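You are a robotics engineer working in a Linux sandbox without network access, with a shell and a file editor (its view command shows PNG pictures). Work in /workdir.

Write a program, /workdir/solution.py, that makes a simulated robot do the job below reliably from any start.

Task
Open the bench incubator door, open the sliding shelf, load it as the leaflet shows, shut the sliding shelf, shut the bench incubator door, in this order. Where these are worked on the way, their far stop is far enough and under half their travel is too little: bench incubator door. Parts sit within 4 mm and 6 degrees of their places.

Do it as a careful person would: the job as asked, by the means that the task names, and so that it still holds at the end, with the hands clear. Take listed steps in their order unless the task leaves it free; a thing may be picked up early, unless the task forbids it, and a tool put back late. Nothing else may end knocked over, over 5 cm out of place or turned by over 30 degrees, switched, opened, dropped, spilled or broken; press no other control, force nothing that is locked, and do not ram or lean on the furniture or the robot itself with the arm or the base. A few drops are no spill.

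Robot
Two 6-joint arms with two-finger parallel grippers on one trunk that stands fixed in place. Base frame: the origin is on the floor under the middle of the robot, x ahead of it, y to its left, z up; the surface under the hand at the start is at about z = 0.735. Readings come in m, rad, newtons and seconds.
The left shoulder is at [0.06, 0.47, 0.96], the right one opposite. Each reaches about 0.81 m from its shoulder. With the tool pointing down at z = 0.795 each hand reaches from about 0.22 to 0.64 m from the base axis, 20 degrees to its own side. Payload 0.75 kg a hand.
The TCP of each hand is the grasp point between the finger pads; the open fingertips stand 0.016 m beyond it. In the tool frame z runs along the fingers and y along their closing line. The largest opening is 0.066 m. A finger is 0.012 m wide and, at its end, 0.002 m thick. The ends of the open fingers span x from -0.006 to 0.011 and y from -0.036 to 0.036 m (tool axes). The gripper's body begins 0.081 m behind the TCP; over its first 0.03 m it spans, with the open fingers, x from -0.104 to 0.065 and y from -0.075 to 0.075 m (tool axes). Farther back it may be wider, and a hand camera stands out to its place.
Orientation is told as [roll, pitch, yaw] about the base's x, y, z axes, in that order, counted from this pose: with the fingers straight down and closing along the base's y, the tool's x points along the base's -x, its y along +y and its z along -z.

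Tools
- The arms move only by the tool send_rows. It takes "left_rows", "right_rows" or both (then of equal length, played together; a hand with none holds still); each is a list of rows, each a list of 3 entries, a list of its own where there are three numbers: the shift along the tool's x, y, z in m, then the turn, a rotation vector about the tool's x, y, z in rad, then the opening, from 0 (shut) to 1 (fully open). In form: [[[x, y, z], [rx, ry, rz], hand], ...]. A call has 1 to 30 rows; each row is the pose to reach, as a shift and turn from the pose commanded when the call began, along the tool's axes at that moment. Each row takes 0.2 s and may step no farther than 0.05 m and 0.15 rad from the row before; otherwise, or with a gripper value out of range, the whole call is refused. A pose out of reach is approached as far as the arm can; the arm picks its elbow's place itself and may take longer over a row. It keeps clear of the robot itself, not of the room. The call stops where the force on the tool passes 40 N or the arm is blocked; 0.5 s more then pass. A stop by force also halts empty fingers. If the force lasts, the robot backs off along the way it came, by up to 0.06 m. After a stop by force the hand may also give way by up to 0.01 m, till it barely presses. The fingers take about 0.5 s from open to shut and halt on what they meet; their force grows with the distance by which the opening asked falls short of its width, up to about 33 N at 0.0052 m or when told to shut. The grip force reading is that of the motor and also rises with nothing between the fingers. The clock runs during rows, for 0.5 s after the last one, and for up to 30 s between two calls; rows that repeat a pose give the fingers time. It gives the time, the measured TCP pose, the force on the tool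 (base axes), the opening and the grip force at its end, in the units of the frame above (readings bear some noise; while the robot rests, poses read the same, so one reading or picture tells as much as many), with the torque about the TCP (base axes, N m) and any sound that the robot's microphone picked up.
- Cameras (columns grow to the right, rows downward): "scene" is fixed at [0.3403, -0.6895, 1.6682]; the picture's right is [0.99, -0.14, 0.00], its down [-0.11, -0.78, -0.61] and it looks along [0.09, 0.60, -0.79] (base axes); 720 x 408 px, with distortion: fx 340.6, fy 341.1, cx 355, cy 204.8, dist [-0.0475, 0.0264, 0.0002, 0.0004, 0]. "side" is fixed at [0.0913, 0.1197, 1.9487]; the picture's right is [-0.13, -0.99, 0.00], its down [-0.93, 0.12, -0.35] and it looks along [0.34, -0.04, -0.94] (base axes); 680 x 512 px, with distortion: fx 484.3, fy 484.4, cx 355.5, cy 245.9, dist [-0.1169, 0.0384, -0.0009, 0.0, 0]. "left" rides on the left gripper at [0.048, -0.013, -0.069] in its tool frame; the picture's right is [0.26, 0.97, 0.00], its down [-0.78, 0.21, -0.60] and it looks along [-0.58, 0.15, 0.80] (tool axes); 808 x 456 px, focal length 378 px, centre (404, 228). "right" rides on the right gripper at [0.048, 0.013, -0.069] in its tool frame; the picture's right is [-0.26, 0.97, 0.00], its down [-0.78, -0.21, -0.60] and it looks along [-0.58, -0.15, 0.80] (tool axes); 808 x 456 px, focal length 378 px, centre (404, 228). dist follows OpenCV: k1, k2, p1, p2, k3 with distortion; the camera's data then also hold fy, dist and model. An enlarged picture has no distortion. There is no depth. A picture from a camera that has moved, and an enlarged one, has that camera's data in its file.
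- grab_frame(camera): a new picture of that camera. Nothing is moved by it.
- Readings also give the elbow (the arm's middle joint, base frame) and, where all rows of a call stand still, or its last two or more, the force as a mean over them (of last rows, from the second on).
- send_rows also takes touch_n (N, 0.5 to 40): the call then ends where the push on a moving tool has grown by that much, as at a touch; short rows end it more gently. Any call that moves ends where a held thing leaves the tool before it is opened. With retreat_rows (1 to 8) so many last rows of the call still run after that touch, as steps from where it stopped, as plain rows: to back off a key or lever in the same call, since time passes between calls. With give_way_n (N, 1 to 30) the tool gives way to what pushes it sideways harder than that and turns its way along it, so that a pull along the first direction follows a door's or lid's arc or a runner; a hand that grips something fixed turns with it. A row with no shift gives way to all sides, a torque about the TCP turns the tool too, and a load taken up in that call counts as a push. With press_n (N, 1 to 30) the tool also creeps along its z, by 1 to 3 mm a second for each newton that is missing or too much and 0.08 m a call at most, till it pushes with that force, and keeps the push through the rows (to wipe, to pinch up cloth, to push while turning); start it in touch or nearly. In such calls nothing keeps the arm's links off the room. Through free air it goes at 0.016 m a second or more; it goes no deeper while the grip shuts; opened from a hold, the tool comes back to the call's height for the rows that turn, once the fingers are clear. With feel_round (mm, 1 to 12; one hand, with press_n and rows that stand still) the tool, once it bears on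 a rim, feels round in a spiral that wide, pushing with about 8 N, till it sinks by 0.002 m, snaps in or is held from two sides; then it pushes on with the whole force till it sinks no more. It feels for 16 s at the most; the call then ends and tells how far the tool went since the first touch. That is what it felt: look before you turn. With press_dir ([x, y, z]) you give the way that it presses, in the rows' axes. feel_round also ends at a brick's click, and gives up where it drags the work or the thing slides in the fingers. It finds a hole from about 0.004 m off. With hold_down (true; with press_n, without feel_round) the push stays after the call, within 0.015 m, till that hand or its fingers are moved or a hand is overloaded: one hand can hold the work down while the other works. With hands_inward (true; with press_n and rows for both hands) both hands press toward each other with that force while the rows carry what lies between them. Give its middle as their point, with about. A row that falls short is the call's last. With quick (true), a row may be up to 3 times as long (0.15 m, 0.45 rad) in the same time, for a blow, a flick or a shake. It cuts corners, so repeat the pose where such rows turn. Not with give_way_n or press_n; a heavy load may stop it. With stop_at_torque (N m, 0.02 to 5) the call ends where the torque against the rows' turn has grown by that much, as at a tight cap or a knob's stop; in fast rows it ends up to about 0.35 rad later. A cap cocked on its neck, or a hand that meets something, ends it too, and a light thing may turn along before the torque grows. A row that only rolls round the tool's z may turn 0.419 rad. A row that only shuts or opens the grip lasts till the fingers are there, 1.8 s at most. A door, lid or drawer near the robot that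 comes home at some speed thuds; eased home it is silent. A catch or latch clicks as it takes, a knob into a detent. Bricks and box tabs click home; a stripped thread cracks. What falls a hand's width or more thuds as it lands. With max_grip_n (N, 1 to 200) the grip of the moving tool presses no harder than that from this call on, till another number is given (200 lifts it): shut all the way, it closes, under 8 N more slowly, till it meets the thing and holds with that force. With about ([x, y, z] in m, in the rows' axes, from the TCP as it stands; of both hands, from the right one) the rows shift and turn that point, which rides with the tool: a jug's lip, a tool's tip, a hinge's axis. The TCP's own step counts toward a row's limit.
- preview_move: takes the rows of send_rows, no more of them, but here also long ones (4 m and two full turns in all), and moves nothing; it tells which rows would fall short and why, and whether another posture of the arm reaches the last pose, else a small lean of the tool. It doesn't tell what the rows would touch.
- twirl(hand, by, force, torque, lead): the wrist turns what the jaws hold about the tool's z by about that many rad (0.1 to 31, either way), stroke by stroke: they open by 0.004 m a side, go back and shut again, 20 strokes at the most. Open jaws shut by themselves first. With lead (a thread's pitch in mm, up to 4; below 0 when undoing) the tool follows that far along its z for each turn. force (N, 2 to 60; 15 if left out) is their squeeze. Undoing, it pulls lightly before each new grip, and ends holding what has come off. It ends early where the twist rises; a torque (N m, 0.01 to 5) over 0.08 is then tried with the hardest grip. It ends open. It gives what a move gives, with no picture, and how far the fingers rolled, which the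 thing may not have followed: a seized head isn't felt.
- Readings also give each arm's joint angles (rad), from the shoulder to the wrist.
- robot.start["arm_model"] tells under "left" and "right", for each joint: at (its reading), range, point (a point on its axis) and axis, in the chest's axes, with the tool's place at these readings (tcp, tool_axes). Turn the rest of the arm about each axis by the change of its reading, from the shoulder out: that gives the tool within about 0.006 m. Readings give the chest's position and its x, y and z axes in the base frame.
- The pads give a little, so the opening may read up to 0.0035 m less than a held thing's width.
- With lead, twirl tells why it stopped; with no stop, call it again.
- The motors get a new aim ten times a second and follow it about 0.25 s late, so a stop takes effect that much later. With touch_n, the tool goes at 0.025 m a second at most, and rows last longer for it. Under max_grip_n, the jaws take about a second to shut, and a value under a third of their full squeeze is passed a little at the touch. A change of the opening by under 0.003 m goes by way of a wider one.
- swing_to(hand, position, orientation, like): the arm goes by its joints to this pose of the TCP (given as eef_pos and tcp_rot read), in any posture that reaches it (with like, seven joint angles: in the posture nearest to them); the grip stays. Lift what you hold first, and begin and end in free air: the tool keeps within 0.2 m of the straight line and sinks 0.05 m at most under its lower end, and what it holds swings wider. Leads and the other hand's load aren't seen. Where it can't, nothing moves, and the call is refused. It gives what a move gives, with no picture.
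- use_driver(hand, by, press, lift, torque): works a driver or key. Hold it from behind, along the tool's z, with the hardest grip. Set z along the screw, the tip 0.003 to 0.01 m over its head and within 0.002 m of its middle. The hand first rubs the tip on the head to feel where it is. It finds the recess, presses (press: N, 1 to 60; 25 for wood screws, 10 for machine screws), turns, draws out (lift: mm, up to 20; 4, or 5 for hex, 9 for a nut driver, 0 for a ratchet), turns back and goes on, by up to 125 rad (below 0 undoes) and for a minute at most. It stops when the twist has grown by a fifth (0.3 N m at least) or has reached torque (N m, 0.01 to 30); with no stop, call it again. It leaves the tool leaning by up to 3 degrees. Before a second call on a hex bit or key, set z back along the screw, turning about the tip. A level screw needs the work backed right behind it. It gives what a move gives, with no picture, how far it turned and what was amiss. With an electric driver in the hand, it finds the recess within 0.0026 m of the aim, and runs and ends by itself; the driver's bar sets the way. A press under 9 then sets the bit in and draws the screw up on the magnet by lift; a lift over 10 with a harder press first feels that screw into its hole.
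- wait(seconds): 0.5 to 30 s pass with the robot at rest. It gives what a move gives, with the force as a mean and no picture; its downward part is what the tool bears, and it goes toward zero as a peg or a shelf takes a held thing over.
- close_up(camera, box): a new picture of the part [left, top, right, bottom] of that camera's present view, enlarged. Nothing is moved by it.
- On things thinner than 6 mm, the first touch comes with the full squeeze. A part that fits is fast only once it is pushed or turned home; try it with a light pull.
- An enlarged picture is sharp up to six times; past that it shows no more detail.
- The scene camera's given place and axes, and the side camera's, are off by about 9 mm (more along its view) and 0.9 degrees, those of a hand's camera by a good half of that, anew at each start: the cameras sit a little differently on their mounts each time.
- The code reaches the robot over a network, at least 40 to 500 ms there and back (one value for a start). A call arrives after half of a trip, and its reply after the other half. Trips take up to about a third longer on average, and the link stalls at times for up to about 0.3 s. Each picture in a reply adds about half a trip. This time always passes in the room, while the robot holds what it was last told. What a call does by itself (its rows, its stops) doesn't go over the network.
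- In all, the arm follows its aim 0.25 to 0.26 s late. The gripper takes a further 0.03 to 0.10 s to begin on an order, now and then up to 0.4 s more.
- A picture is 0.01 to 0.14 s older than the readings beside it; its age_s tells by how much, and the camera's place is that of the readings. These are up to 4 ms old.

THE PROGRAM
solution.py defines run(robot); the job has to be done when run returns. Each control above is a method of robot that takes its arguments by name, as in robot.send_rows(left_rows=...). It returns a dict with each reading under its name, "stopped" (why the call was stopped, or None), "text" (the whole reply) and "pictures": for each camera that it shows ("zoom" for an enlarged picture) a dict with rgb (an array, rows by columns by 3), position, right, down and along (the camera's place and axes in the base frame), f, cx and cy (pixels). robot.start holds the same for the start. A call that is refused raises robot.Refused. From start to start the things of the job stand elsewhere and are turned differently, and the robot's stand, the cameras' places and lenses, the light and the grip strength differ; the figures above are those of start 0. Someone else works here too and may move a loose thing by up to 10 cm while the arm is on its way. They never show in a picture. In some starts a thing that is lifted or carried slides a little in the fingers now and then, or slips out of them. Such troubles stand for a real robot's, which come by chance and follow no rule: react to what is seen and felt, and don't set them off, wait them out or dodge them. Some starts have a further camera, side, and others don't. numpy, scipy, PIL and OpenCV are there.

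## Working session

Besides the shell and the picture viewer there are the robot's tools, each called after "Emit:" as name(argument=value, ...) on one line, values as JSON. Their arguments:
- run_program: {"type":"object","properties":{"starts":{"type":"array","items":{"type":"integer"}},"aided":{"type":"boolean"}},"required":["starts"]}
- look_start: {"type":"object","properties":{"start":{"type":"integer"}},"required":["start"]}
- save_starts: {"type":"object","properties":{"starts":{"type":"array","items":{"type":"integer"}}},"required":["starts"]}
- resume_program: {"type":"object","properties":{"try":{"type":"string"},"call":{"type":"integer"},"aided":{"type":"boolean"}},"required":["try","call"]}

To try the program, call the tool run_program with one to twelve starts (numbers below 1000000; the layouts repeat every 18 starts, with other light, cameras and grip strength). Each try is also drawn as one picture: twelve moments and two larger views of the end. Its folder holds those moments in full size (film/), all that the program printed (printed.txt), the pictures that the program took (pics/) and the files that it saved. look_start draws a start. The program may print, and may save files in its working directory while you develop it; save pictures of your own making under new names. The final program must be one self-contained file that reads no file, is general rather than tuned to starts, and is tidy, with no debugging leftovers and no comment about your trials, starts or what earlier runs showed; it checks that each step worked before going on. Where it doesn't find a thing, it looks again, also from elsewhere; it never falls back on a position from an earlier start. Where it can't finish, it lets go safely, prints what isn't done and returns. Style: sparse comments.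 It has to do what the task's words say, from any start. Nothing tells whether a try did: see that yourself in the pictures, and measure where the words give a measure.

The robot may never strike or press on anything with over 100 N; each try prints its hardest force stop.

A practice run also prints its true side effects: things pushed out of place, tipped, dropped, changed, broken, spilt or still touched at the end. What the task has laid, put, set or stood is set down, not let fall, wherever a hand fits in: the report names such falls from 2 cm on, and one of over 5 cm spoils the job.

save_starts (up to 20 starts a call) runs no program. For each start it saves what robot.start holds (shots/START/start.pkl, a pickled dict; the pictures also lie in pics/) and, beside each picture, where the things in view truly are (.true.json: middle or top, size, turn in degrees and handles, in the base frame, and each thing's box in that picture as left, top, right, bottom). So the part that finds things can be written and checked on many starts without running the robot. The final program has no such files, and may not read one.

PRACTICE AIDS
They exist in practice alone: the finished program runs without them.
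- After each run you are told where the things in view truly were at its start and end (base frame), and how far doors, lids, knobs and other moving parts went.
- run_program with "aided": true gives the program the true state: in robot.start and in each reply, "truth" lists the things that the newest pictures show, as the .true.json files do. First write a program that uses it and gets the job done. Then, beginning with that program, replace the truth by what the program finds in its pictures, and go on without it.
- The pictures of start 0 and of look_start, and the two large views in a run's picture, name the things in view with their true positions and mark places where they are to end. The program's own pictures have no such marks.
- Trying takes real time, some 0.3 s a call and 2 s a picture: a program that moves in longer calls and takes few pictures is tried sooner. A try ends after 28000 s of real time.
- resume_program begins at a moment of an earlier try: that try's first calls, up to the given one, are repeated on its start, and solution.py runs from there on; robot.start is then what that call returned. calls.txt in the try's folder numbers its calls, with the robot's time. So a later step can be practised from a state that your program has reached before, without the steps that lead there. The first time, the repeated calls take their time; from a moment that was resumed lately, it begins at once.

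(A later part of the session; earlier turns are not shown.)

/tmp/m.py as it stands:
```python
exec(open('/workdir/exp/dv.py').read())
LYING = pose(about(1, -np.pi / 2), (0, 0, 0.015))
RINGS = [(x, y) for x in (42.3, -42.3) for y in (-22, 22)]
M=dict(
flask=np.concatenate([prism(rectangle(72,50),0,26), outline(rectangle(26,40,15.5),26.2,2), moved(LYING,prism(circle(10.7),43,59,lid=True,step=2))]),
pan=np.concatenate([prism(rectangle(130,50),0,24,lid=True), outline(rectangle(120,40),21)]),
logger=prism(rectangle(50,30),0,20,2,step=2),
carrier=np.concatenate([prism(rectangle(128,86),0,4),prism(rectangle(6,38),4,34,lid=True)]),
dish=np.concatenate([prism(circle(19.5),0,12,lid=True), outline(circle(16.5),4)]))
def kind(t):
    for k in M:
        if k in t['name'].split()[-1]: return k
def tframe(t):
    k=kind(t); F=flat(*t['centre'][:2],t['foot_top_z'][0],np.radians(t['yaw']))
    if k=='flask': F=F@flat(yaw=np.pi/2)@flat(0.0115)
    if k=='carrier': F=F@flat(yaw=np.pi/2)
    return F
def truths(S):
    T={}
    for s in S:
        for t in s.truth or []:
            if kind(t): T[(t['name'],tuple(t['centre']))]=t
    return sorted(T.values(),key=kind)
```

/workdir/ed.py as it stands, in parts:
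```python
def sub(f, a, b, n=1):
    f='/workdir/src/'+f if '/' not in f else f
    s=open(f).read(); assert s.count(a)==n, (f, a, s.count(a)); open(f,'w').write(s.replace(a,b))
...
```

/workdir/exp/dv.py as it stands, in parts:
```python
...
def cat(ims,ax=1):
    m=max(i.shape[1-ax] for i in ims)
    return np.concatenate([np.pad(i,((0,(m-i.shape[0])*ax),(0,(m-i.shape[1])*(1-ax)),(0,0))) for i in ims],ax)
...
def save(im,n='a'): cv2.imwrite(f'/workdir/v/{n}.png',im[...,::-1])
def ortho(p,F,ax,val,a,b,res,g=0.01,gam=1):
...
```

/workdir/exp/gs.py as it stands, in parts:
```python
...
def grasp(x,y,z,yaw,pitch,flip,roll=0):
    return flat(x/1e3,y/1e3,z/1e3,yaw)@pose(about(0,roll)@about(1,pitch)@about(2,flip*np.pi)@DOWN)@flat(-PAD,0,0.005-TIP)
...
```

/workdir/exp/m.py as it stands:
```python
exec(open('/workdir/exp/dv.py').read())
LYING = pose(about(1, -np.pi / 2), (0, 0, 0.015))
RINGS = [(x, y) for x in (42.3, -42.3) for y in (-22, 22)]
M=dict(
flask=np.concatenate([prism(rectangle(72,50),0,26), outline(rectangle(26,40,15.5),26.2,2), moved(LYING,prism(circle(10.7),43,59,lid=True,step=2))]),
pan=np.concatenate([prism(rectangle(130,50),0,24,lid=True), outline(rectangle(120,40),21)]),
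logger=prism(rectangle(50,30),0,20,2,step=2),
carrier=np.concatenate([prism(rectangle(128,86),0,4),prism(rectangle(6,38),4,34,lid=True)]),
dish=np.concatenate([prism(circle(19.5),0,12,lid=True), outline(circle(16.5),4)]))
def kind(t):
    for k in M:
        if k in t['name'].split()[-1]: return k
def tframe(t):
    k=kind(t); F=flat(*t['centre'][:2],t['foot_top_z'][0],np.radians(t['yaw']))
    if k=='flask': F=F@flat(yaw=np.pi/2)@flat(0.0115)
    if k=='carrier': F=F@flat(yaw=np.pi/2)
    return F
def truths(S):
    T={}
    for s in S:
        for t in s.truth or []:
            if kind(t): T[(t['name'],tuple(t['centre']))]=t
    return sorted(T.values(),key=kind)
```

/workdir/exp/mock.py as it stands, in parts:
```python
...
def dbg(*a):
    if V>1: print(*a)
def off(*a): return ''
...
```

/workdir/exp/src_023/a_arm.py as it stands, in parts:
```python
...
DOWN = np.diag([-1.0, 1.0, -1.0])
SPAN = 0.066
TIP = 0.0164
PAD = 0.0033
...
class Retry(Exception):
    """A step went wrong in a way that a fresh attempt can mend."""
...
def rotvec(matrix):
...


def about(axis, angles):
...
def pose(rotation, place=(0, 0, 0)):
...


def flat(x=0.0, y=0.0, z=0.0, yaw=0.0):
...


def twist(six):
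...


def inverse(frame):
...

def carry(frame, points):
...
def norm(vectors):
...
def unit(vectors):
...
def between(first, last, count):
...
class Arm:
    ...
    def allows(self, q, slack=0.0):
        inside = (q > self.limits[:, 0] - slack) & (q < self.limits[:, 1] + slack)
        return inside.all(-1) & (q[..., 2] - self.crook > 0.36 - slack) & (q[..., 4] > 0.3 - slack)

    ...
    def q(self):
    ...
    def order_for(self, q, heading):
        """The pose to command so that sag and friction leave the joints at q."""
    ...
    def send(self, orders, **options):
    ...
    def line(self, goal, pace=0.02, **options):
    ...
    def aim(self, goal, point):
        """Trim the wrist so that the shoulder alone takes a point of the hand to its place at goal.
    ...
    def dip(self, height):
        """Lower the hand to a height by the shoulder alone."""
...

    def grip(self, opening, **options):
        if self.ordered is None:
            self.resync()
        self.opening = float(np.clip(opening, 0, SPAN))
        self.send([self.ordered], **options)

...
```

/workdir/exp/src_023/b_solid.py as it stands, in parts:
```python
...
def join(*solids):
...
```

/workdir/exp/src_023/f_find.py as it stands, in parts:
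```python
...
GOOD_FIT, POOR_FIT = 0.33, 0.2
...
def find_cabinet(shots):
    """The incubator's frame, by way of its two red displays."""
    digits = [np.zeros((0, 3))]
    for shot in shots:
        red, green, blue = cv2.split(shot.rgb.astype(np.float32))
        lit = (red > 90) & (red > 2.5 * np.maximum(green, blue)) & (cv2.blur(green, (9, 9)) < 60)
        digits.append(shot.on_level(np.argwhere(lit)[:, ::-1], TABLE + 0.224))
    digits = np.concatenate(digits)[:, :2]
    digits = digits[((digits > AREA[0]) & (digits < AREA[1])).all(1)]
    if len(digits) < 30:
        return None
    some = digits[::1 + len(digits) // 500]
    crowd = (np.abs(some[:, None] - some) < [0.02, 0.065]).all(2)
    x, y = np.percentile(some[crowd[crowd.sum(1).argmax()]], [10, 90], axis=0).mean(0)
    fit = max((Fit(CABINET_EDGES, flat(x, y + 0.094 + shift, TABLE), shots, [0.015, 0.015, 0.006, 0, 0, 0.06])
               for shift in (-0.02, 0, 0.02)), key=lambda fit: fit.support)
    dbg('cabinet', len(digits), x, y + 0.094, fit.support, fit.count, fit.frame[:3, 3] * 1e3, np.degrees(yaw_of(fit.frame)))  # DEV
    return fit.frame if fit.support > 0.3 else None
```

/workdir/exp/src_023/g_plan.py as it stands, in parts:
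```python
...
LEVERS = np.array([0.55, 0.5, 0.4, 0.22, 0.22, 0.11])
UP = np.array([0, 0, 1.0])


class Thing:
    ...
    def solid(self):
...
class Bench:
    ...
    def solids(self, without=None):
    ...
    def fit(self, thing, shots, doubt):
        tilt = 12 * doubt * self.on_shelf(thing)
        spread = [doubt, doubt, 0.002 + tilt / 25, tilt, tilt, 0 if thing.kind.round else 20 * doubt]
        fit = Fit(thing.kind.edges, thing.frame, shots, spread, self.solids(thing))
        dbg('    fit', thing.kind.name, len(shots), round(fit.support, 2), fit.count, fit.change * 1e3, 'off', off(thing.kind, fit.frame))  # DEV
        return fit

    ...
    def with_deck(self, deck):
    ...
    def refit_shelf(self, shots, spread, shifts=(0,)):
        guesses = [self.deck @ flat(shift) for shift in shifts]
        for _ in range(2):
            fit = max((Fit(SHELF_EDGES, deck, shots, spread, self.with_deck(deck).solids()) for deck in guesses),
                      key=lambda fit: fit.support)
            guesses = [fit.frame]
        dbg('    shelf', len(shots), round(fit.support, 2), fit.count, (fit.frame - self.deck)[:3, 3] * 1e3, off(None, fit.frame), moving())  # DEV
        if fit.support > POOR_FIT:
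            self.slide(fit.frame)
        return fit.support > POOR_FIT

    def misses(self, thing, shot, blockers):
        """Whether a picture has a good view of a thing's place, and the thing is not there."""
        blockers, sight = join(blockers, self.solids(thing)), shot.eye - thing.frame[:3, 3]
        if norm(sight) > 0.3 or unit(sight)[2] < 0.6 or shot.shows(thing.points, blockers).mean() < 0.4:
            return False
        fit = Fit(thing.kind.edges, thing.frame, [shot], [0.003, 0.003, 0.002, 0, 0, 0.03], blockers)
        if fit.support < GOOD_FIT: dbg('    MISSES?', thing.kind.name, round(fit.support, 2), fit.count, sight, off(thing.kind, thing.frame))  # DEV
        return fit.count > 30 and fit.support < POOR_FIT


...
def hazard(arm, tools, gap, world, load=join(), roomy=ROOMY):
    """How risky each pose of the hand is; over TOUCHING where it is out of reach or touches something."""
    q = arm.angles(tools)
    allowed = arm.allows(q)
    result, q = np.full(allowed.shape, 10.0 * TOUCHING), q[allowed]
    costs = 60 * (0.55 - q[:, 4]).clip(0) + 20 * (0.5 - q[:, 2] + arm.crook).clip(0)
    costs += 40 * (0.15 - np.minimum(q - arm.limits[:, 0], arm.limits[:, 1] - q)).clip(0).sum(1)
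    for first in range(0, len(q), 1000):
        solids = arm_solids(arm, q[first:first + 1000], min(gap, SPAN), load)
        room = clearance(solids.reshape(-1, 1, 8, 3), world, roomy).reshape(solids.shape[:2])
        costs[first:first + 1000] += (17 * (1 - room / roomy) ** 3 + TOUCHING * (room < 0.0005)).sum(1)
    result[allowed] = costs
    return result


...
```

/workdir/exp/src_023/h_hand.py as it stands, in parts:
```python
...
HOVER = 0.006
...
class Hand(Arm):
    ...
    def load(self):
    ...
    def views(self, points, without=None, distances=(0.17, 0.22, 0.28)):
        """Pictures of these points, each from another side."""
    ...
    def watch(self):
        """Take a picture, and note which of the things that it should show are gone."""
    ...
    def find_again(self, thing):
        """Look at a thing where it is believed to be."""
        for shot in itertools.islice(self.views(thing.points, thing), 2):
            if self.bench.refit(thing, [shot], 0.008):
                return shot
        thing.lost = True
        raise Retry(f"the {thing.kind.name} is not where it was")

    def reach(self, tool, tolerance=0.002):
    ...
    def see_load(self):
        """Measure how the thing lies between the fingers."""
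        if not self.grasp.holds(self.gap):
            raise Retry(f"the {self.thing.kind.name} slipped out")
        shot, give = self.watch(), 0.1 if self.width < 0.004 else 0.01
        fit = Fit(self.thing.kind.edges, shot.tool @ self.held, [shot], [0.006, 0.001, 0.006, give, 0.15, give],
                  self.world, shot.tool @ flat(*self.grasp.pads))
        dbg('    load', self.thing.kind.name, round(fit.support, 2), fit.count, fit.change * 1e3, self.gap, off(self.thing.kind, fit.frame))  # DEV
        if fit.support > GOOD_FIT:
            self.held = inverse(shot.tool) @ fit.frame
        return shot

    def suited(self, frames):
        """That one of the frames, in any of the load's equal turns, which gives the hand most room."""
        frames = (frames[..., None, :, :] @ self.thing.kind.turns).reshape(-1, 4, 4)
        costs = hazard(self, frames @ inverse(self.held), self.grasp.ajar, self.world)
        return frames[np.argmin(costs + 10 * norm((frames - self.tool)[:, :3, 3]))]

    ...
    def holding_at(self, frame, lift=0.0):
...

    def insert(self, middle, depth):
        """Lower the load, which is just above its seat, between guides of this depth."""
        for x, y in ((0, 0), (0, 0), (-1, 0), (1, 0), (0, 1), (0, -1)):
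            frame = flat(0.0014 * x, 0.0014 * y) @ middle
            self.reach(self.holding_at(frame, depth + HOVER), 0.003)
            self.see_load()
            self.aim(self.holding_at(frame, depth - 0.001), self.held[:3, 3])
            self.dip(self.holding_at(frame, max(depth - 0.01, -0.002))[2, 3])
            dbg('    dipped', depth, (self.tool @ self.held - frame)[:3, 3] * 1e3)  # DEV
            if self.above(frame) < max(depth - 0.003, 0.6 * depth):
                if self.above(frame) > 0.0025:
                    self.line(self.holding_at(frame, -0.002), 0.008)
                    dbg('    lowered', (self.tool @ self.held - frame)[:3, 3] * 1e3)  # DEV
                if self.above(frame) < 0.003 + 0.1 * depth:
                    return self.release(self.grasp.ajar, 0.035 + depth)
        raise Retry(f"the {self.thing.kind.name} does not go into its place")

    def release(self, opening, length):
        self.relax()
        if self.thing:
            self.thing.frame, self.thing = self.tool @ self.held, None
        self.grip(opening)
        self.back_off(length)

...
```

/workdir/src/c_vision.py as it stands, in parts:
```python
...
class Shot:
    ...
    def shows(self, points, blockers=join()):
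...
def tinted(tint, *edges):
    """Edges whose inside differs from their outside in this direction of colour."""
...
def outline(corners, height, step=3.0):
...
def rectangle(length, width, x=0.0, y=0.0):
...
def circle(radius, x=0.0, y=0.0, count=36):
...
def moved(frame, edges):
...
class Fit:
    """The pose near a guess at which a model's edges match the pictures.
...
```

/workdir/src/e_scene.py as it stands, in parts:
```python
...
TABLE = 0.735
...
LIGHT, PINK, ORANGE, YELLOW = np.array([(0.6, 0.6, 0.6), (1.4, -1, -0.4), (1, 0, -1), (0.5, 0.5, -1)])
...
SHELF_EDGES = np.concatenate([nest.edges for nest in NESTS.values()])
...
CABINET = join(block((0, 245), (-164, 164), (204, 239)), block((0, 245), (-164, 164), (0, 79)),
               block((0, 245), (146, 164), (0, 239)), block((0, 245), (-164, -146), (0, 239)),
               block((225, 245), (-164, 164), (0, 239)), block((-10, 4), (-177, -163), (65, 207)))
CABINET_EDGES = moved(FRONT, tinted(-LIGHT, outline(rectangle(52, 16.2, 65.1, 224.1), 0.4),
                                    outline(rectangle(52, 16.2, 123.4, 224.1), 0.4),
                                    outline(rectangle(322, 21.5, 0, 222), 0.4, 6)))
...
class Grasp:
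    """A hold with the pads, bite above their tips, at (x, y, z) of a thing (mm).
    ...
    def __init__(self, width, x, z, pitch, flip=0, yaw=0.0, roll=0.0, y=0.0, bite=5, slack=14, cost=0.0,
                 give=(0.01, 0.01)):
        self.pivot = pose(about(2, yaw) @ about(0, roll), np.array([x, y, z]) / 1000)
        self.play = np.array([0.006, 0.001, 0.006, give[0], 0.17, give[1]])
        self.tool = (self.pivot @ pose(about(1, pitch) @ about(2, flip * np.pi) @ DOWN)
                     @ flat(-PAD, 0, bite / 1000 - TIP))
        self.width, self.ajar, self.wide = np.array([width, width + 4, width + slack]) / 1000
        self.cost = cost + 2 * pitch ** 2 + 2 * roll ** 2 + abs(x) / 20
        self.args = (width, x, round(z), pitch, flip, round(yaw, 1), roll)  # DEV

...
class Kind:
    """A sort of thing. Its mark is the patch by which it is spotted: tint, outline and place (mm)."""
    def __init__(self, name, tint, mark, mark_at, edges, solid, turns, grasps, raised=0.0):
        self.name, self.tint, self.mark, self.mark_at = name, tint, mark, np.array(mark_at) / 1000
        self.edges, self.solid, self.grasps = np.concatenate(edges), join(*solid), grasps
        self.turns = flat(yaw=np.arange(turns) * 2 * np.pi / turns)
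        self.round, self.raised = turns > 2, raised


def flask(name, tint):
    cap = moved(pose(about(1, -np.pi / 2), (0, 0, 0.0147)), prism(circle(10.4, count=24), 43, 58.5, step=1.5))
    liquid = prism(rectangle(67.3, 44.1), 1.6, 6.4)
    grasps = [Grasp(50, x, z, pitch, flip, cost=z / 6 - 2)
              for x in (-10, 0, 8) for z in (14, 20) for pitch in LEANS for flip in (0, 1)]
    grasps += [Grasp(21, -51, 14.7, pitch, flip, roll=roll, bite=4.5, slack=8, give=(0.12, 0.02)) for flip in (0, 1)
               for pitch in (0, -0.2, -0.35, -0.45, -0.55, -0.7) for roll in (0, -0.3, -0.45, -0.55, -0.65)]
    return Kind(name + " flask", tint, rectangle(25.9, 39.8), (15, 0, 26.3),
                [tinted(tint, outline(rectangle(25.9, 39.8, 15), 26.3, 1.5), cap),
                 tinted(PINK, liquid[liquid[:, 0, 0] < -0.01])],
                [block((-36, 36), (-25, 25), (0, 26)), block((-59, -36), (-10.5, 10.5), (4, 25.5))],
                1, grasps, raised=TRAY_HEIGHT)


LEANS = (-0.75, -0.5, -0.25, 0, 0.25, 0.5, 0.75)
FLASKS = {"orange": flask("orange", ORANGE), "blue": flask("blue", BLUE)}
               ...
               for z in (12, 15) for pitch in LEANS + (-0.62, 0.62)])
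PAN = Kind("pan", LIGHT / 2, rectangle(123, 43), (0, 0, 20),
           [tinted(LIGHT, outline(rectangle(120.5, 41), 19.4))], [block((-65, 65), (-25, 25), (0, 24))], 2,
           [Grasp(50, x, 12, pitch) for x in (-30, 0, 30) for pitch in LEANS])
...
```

View /workdir/v/a.png

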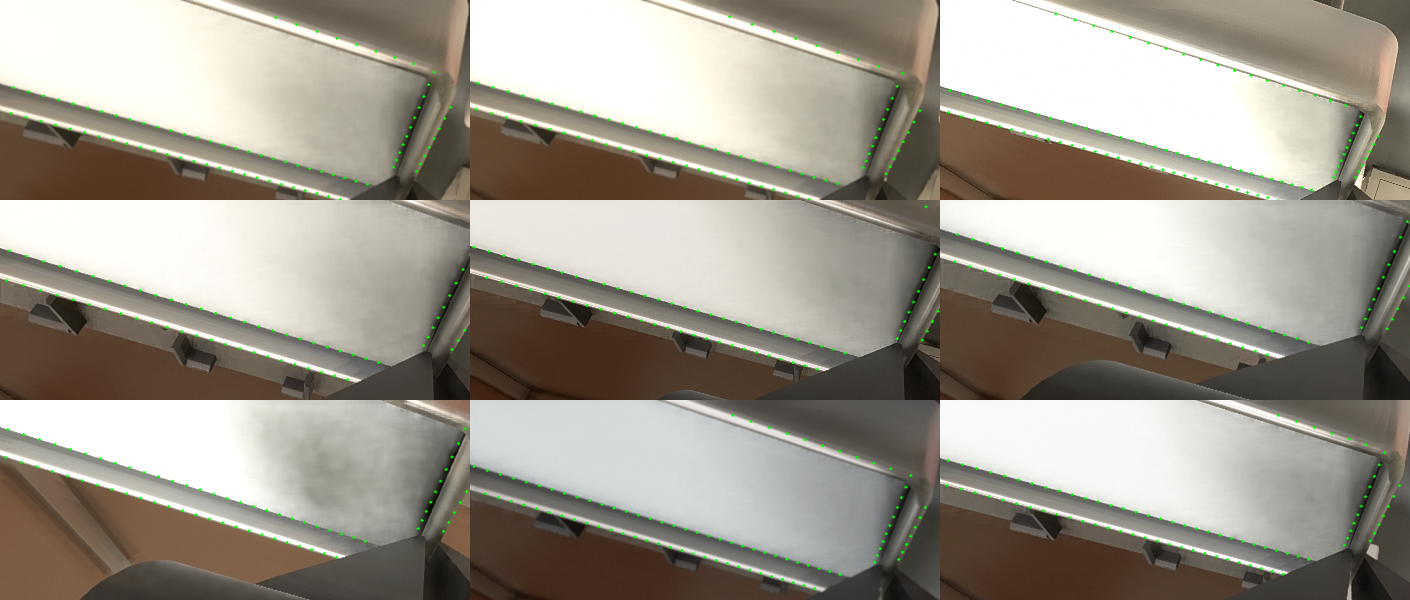

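```bash
cd /workdir; export OMP_NUM_THREADS=1; cat > exp/o6.py <<'E'
exec(open('/workdir/exp/m.py').read())
A,S=load('023_start9'); c=np.array([.64,.36,.736])
pts=c+np.c_[circle(.07,count=12),np.zeros(12)]
S=[s for s in S if s.shows(pts).mean()>.7]; S.sort(key=lambda s:norm(s.eye-c)/unit(s.eye-c)[2]**.5)
print([(s.call,round(norm(s.eye-c),2)) for s in S[:5]])
save(ortho(S[0],np.eye(4),2,.736,(.53,.2),(.78,.53),.0003,g=1))
E
python3 exp/o6.py
```

```text
[(888, np.float64(0.44)), (235, np.float64(0.41)), (24, np.float64(0.48)), (342, np.float64(0.41)), (38, np.float64(0.5))]
```

View /workdir/v/a.png

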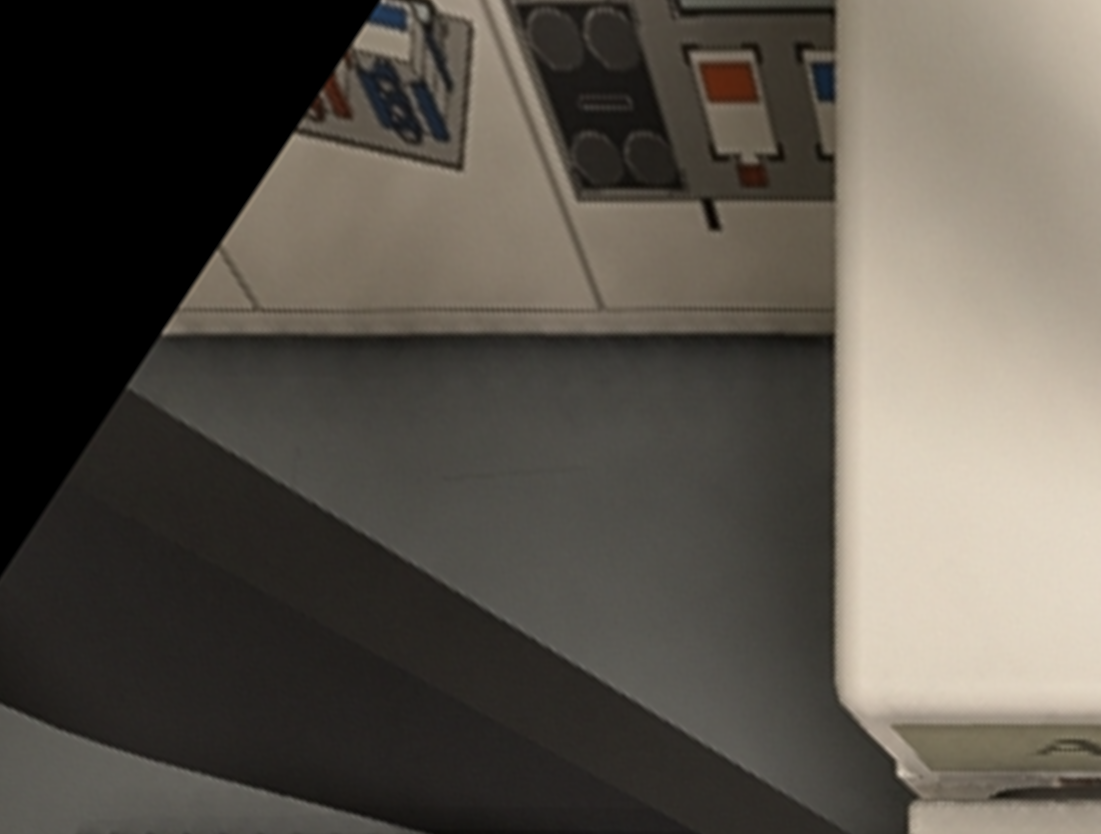

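```bash
cd /workdir; export OMP_NUM_THREADS=1; cat > exp/o6.py <<'E'
exec(open('/workdir/exp/m.py').read())
A,S=load('023_start9'); c=np.array([.70,.33,.82])
pts=c+np.c_[np.zeros(12),circle(.04,count=12)]
S=[s for s in S if s.shows(pts).mean()>.9 and s.eye[1]>.25]; S.sort(key=lambda s:norm(s.eye-c))
print([(s.call,round(norm(s.eye-c),2)) for s in S[:5]])
save(cat([ortho(s,pose(about(1,.25),(.68,0,.735)),0,0,(.44,.24),(.17,0),.0004,g=1) for s in S[:2]]))
E
python3 exp/o6.py
```

```text
[(24, np.float64(0.46)), (28, np.float64(0.55))]
```

View /workdir/v/a.png

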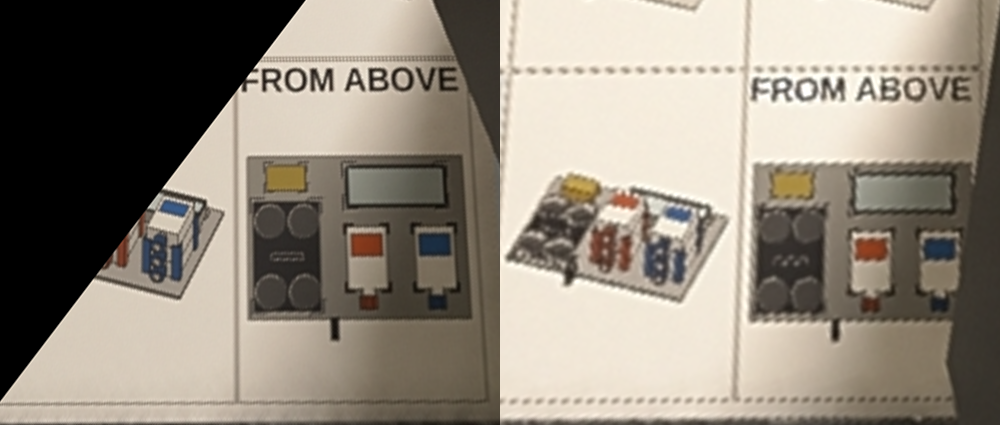

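```bash
cd /workdir; export OMP_NUM_THREADS=1; cat > /tmp/e.py <<'E'
import sys; sys.path.insert(0,'/workdir')
from ed import *
# arm
sub('a_arm.py','self.crook > 0.36 - slack','self.crook > 0.52 - slack')
sub('a_arm.py','''    def grip(self, opening, **options):''','''    def stir(self):
        """Feel for an opening: the wrist leads the fingertips out along a small spiral and back."""
        radii = np.r_[np.linspace(0.008, 0.021, 20), np.linspace(0.018, 0, 8)]
        self.send([self.order_for(self.aimed + radius * np.array([0, 0, 0, np.cos(row), np.sin(row), 0]), self.heading)
                   for row, radius in enumerate(radii)])

    def grip(self, opening, **options):''')
# scene
sub('e_scene.py','''        self.pivot = pose(about(2, yaw) @ about(0, roll), np.array([x, y, z]) / 1000)
        self.play = np.array([0.006, 0.001, 0.006, give[0], 0.17, give[1]])
        self.tool = (self.pivot @ pose(about(1, pitch) @ about(2, flip * np.pi) @ DOWN)
                     @ flat(-PAD, 0, bite / 1000 - TIP))
''','''        self.pads = flat(PAD, 0, TIP - bite / 1000) @ pose(DOWN @ about(2, flip * np.pi) @ about(1, -pitch))
        self.tool = pose(about(2, yaw) @ about(0, roll), np.array([x, y, z]) / 1000) @ inverse(self.pads)
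        self.play = np.array([0.006, 0.001, 0.006, give[0], 0.17, give[1]])
''')
sub('e_scene.py','''        self.round, self.raised = turns > 2, raised
''','''        self.round, self.raised = turns > 2, raised

    def fit(self, guess, shots, spread, blockers, basis=None):
        """The best fit near a guess, whichever way round the thing's print lies."""
        turns = self.turns[:1] if self.round else self.turns
        blockers = blockers if self.round else join(blockers, carry(guess, self.solid[1:]))
        return best_fit(Fit(moved(half, self.edges), guess, shots, spread, blockers, basis) for half in turns)
''')
between('e_scene.py','    grasps += [Grasp(21','    return Kind(name','''    grasps += [Grasp(21, -51, 14.7, pitch, flip, roll=roll, bite=4.5, slack=8, cost=15 + 60 * flip, give=(0.12, 0.02))
               for pitch in (0, -0.2, -0.35, -0.45, -0.55, -0.7) for roll in (0, -0.3, -0.45, -0.55, -0.65)
               for flip in (0, 1)]
''')
sub('e_scene.py','''LEANS = (''','''def wick():
    """The outline of the pan's white wick. Seen at a slant, its near side is bounded by the rim."""
    own, rim = outline(rectangle(120.5, 41), 19.4), outline(rectangle(125, 45), 23.5)
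    own[:, 3], own[:, 4, 0] = unit(2 * own[:, 3] - UP), True
    rim[:, 2] = rim[:, 3] = unit(2 * rim[:, 3] - UP)
    return tinted(LIGHT, own, rim)


LEANS = (''')
sub('e_scene.py','''(0, 0, 20),
           [tinted(LIGHT, outline(rectangle(120.5, 41), 19.4))], [block''','''(0, 0, 20), [wick()], [block''')
sub('g_plan.py','UP = np.array([0, 0, 1.0])\n','')
sub('a_arm.py','SPAN = 0.066\n','UP = np.array([0, 0, 1.0])\nSPAN = 0.066\n')
s=open('/workdir/src/c_vision.py').read()
open('/workdir/src/c_vision.py','w').write(s+'''

def best_fit(fits):
    return max(fits, key=lambda fit: fit.support)
''')
between('f_find.py','    fit = max((Fit(CABINET','    dbg(','''    fit = best_fit(Fit(CABINET_EDGES, flat(x, y + 0.094 + shift, TABLE), shots, [0.015, 0.015, 0.006, 0, 0, 0.06])
                   for shift in (-0.02, 0, 0.02))
''')
# plan
sub('g_plan.py','fit = Fit(thing.kind.edges, thing.frame, shots, spread, self.solids(thing))','fit = thing.kind.fit(thing.frame, shots, spread, self.solids(thing))')
sub('g_plan.py','fit = Fit(thing.kind.edges, thing.frame, [shot],','fit = thing.kind.fit(thing.frame, [shot],')
between('g_plan.py','            fit = max((Fit(SHELF_EDGES','            guesses = [fit','''            fit = best_fit(Fit(SHELF_EDGES, deck, shots, spread, self.with_deck(deck).solids()) for deck in guesses)
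''')
sub('g_plan.py','20 * (0.5 - q[:, 2] + arm.crook).clip(0)','70 * (0.8 - q[:, 2] + arm.crook).clip(0)')
# hand
between('h_hand.py','        shot, give = self.watch()','    def suited','''        shot, kind, play = self.watch(), self.thing.kind, self.grasp.play
        pads, guess = shot.tool @ self.grasp.pads, shot.tool @ self.held
        fit, slid = (kind.fit(guess, [shot], play * share, self.world, pads) for share in (0.25, 1))
        if slid.support > fit.support + 0.06:
            fit = slid
        if fit.support < GOOD_FIT:
            swung = best_fit(kind.fit(pads @ twist(play * [0, 0, 0, x, y, 0]) @ inverse(pads) @ guess,
                                      [shot], play, self.world, pads) for x in (-3, 0, 3) for y in (-3, -1.5, 0, 1.5, 3))
            fit = swung if swung.support > GOOD_FIT + 0.1 and swung.count > 0.7 * fit.count else fit
        dbg('    load', self.thing.kind.name, round(fit.support, 2), fit.count, fit.change * 1e3, self.gap, off(self.thing.kind, fit.frame))  # DEV
        if fit.support > GOOD_FIT:
            self.held = inverse(shot.tool) @ fit.frame

''')
between('h_hand.py','    def insert(','    def release(','''    def highest(self, frame, held):
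        """How far the load is above a frame, with what it has given way in the fingers since it was held so."""
        self.see_load()
        rise = carry(self.tool @ (self.held - held), self.thing.kind.solid)[..., 2].max()
        dbg('    highest', (self.tool @ held - frame)[:3, 3] * 1e3, rise * 1e3)  # DEV
        return (self.tool - frame @ inverse(held))[2, 3] + rise

    def insert(self, middle, depth):
        """Lower the load, which is just above its seat, between guides of this depth."""
        mouth = max(depth - 0.003, 0.6 * depth)
        for x, y in ((0, 0), (0, 0), (-1, 0), (1, 0), (0, 1), (0, -1)):
            frame = flat(0.0014 * x, 0.0014 * y) @ middle
            self.reach(self.holding_at(frame, depth + HOVER), 0.003)
            self.see_load()
            if norm(rotvec((inverse(self.tool) @ self.holding_at(frame))[:3, :3])) > 0.03:
                self.reach(self.holding_at(frame, depth + HOVER), 0.003)
            held = self.held
            self.aim(self.holding_at(frame, depth - 0.001), held[:3, 3])
            self.dip(self.holding_at(frame, max(depth - 0.01, -0.002))[2, 3])
            height = self.highest(frame, held)
            if height > mouth and depth < 0.0073:
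                self.stir()
                height = self.highest(frame, held)
            if 0.0025 < height < mouth:
                self.line(self.holding_at(frame, -0.002), 0.008)
                height = self.highest(frame, held)
            if height < min(mouth, 0.004 + 0.1 * depth):
                return self.release(self.grasp.ajar, 0.035 + depth)
        raise Retry(f"the {self.thing.kind.name} does not go into its place")

''')
sub('h_hand.py','itertools.islice(self.views(thing.points, thing), 2)','itertools.islice(self.views(thing.points, thing), 3)')
E
python3 /tmp/e.py; grep -n "see_load()" src/*.py; cat exp/mock.py; grep -h "heard" runs/023*/dbg.txt | cut -d' ' -f2- | cut -c1-40| sort | uniq -c; python3 -c "
import pickle; st,L=pickle.load(open('runs/023_start9/log.pkl','rb')); r=L[859]['reply']; print(r.keys(), r.get('heard'))"
```

```text
src/h_hand.py:118:        self.see_load()
src/h_hand.py:148:        self.see_load()
src/h_hand.py:176:        self.see_load()
src/h_hand.py:187:            self.see_load()
src/h_hand.py:220:            self.see_load()
src/i_job.py:229:                hand.see_load()
exec(open('/workdir/exp/m.py').read())
sys.path.insert(0,'/workdir'); import tr
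V=int(os.environ.get('V',0))
def dbg(*a):
    if V>1: print(*a)
def off(*a): return ''
def moving(): return ''
def say(m):
    ST['moves']+=1; ST['worst']=max(ST['worst'],m.cost)
    if V: print(f'{time.process_time():.0f}s',m.thing.kind.name,m.arm.name,round(m.cost),m.grasp.args,m.thing.frame[:2,3],None if m.spot is None else (m.spot[:2,3],round(yaw_of(m.spot),2)),flush=True)
def kind_of(t):
    return {'dish':DISH,'pan':PAN,'logger':LOGGER,'carrier':CARRIER}.get(kind(t)) or FLASKS['orange' if 'orange' in t['name'] else 'blue']
Hand.q=property(lambda s:getattr(s,'aimed',np.zeros(6)))
Hand.gap=property(lambda s:s.opening if s.opening>0 else s.next_gap)
def _play(s,path,**k): ST['rows']+=len(path)+5; s.aimed=path[-1]
Hand.play=_play
Hand.send=lambda s,o,**k:None
Hand.resync=lambda s:None
Hand.aim=lambda s,g,p:setattr(s,'aimed',s.angles(g))
Hand.dip=lambda s,z:s.line(shifted(s.tool,(z-s.tool[2,3]+.002)*UP))
Hand.look=lambda s:(ST.__setitem__('pics',ST['pics']+1),s.open_shot.stand(s.tool))[1]
class Fit:
    def __init__(s,e,g,*a,**k): s.frame,s.support,s.count,s.change=g,.7,100,np.zeros(6)
_pick=Hand.pick
def pick(s,t,g): s.next_gap=g.width; _pick(s,t,g)
Hand.pick=pick
_sd=Hand.set_down
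def sd(s,f): t=s.thing; _sd(s,f); t.frame=f
Hand.set_down=sd
Arm.correct=lambda s:None
def settle(s,seat,t,h): t.frame=seat.frame(s.bench); seat.thing=t; t.seated=True; return True
_legs=Roadmap.search
def legs(s,n,m):
    t=time.process_time(); r=_legs(s,n,m)
    if V and (m<.02 or time.process_time()-t>1): print('      search',m,len(r),round(time.process_time()-t,1),s.at_ends*1e3)
    if r: ST['margin']=min(ST['margin'],m)
    return r
Roadmap.search=legs
def mkjob(n):
    global ST; ST=dict(rows=0,pics=0,moves=0,worst=0,margin=1)
    st=start(n); J=Job(FR(st)); T=tr.truth(n); y0=[t for t in T if 'door' in t['name']][0]['pivot'][1]+.17
    b=Bench(flat(.51,y0,.735)); b.things=[Thing(kind_of(t),tframe(t)) for t in T if kind(t)]
    fl=join(*[t.solid for t in b.things if t.kind in FLASKS.values()]).reshape(-1,3)*1000
    b.tray=block(*np.c_[fl.min(0)-20,fl.max(0)+20][:2],(0,759))
    J.bench=J.left.bench=J.right.bench=b
    for h in J.hands: h.aimed=h.angles(h.rest); h.open_shot=Shot(h,st['pictures'][h.name]); h.next_gap=.011
    return J
def whole(n):
    J=mkjob(n); t=time.process_time()
    def g():
        for h in J.hands: h.next_gap=.011
    try:
        K=int(os.environ.get('K',0))
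        if K:
            b=J.bench; b.angle=DOOR_OPEN; b.deck=b.deck_at(.2)
            for s in J.seats[:K]: settle(J,s,J.loose(s.kind)[0],None)
            for s in J.seats[K:]: J.fill(s)
            raise Retry('ok')
        J.make_room(); g(); J.open_door(); J.bench.angle=DOOR_OPEN; J.make_room(); g(); J.open_shelf()
        for s in J.seats: J.fill(s)
        g(); J.slide_shelf([.005,0]); J.shut_door(); r='ok'
    except Retry as e: r=e
    print(n,r,ST,round(time.process_time()-t),flush=True)
Job.open_door=lambda s:(s.swing_door(s.left,[s.halfway()]),s.swing_door(s.right,[DOOR_OPEN]))
if __name__=='__main__':
    for n in sys.argv[1:]: whole(int(n))
      4 REPLY ['heard: click']
      1 REPLY ['heard: thud', 'stopped in row 11
      1 REPLY ['heard: thud', 'stopped in row 15
dict_keys(['stopped', 'text', 'time_s', 'left_eef_pos', 'left_tcp_rot', 'left_wrist_force', 'left_ft_torque', 'left_opening', 'left_gripper_force', 'left_joint angles', 'left_elbow', 'right_eef_pos', 'right_tcp_rot', 'right_wrist_force', 'right_ft_torque', 'right_opening', 'right_gripper_force', 'right_joint angles', 'right_elbow', "left joints allow a turn about the tool's z of", 'chest position', 'chest axes', 'head pan, tilt', 'heard', 'truth', 'pictures']) click
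```

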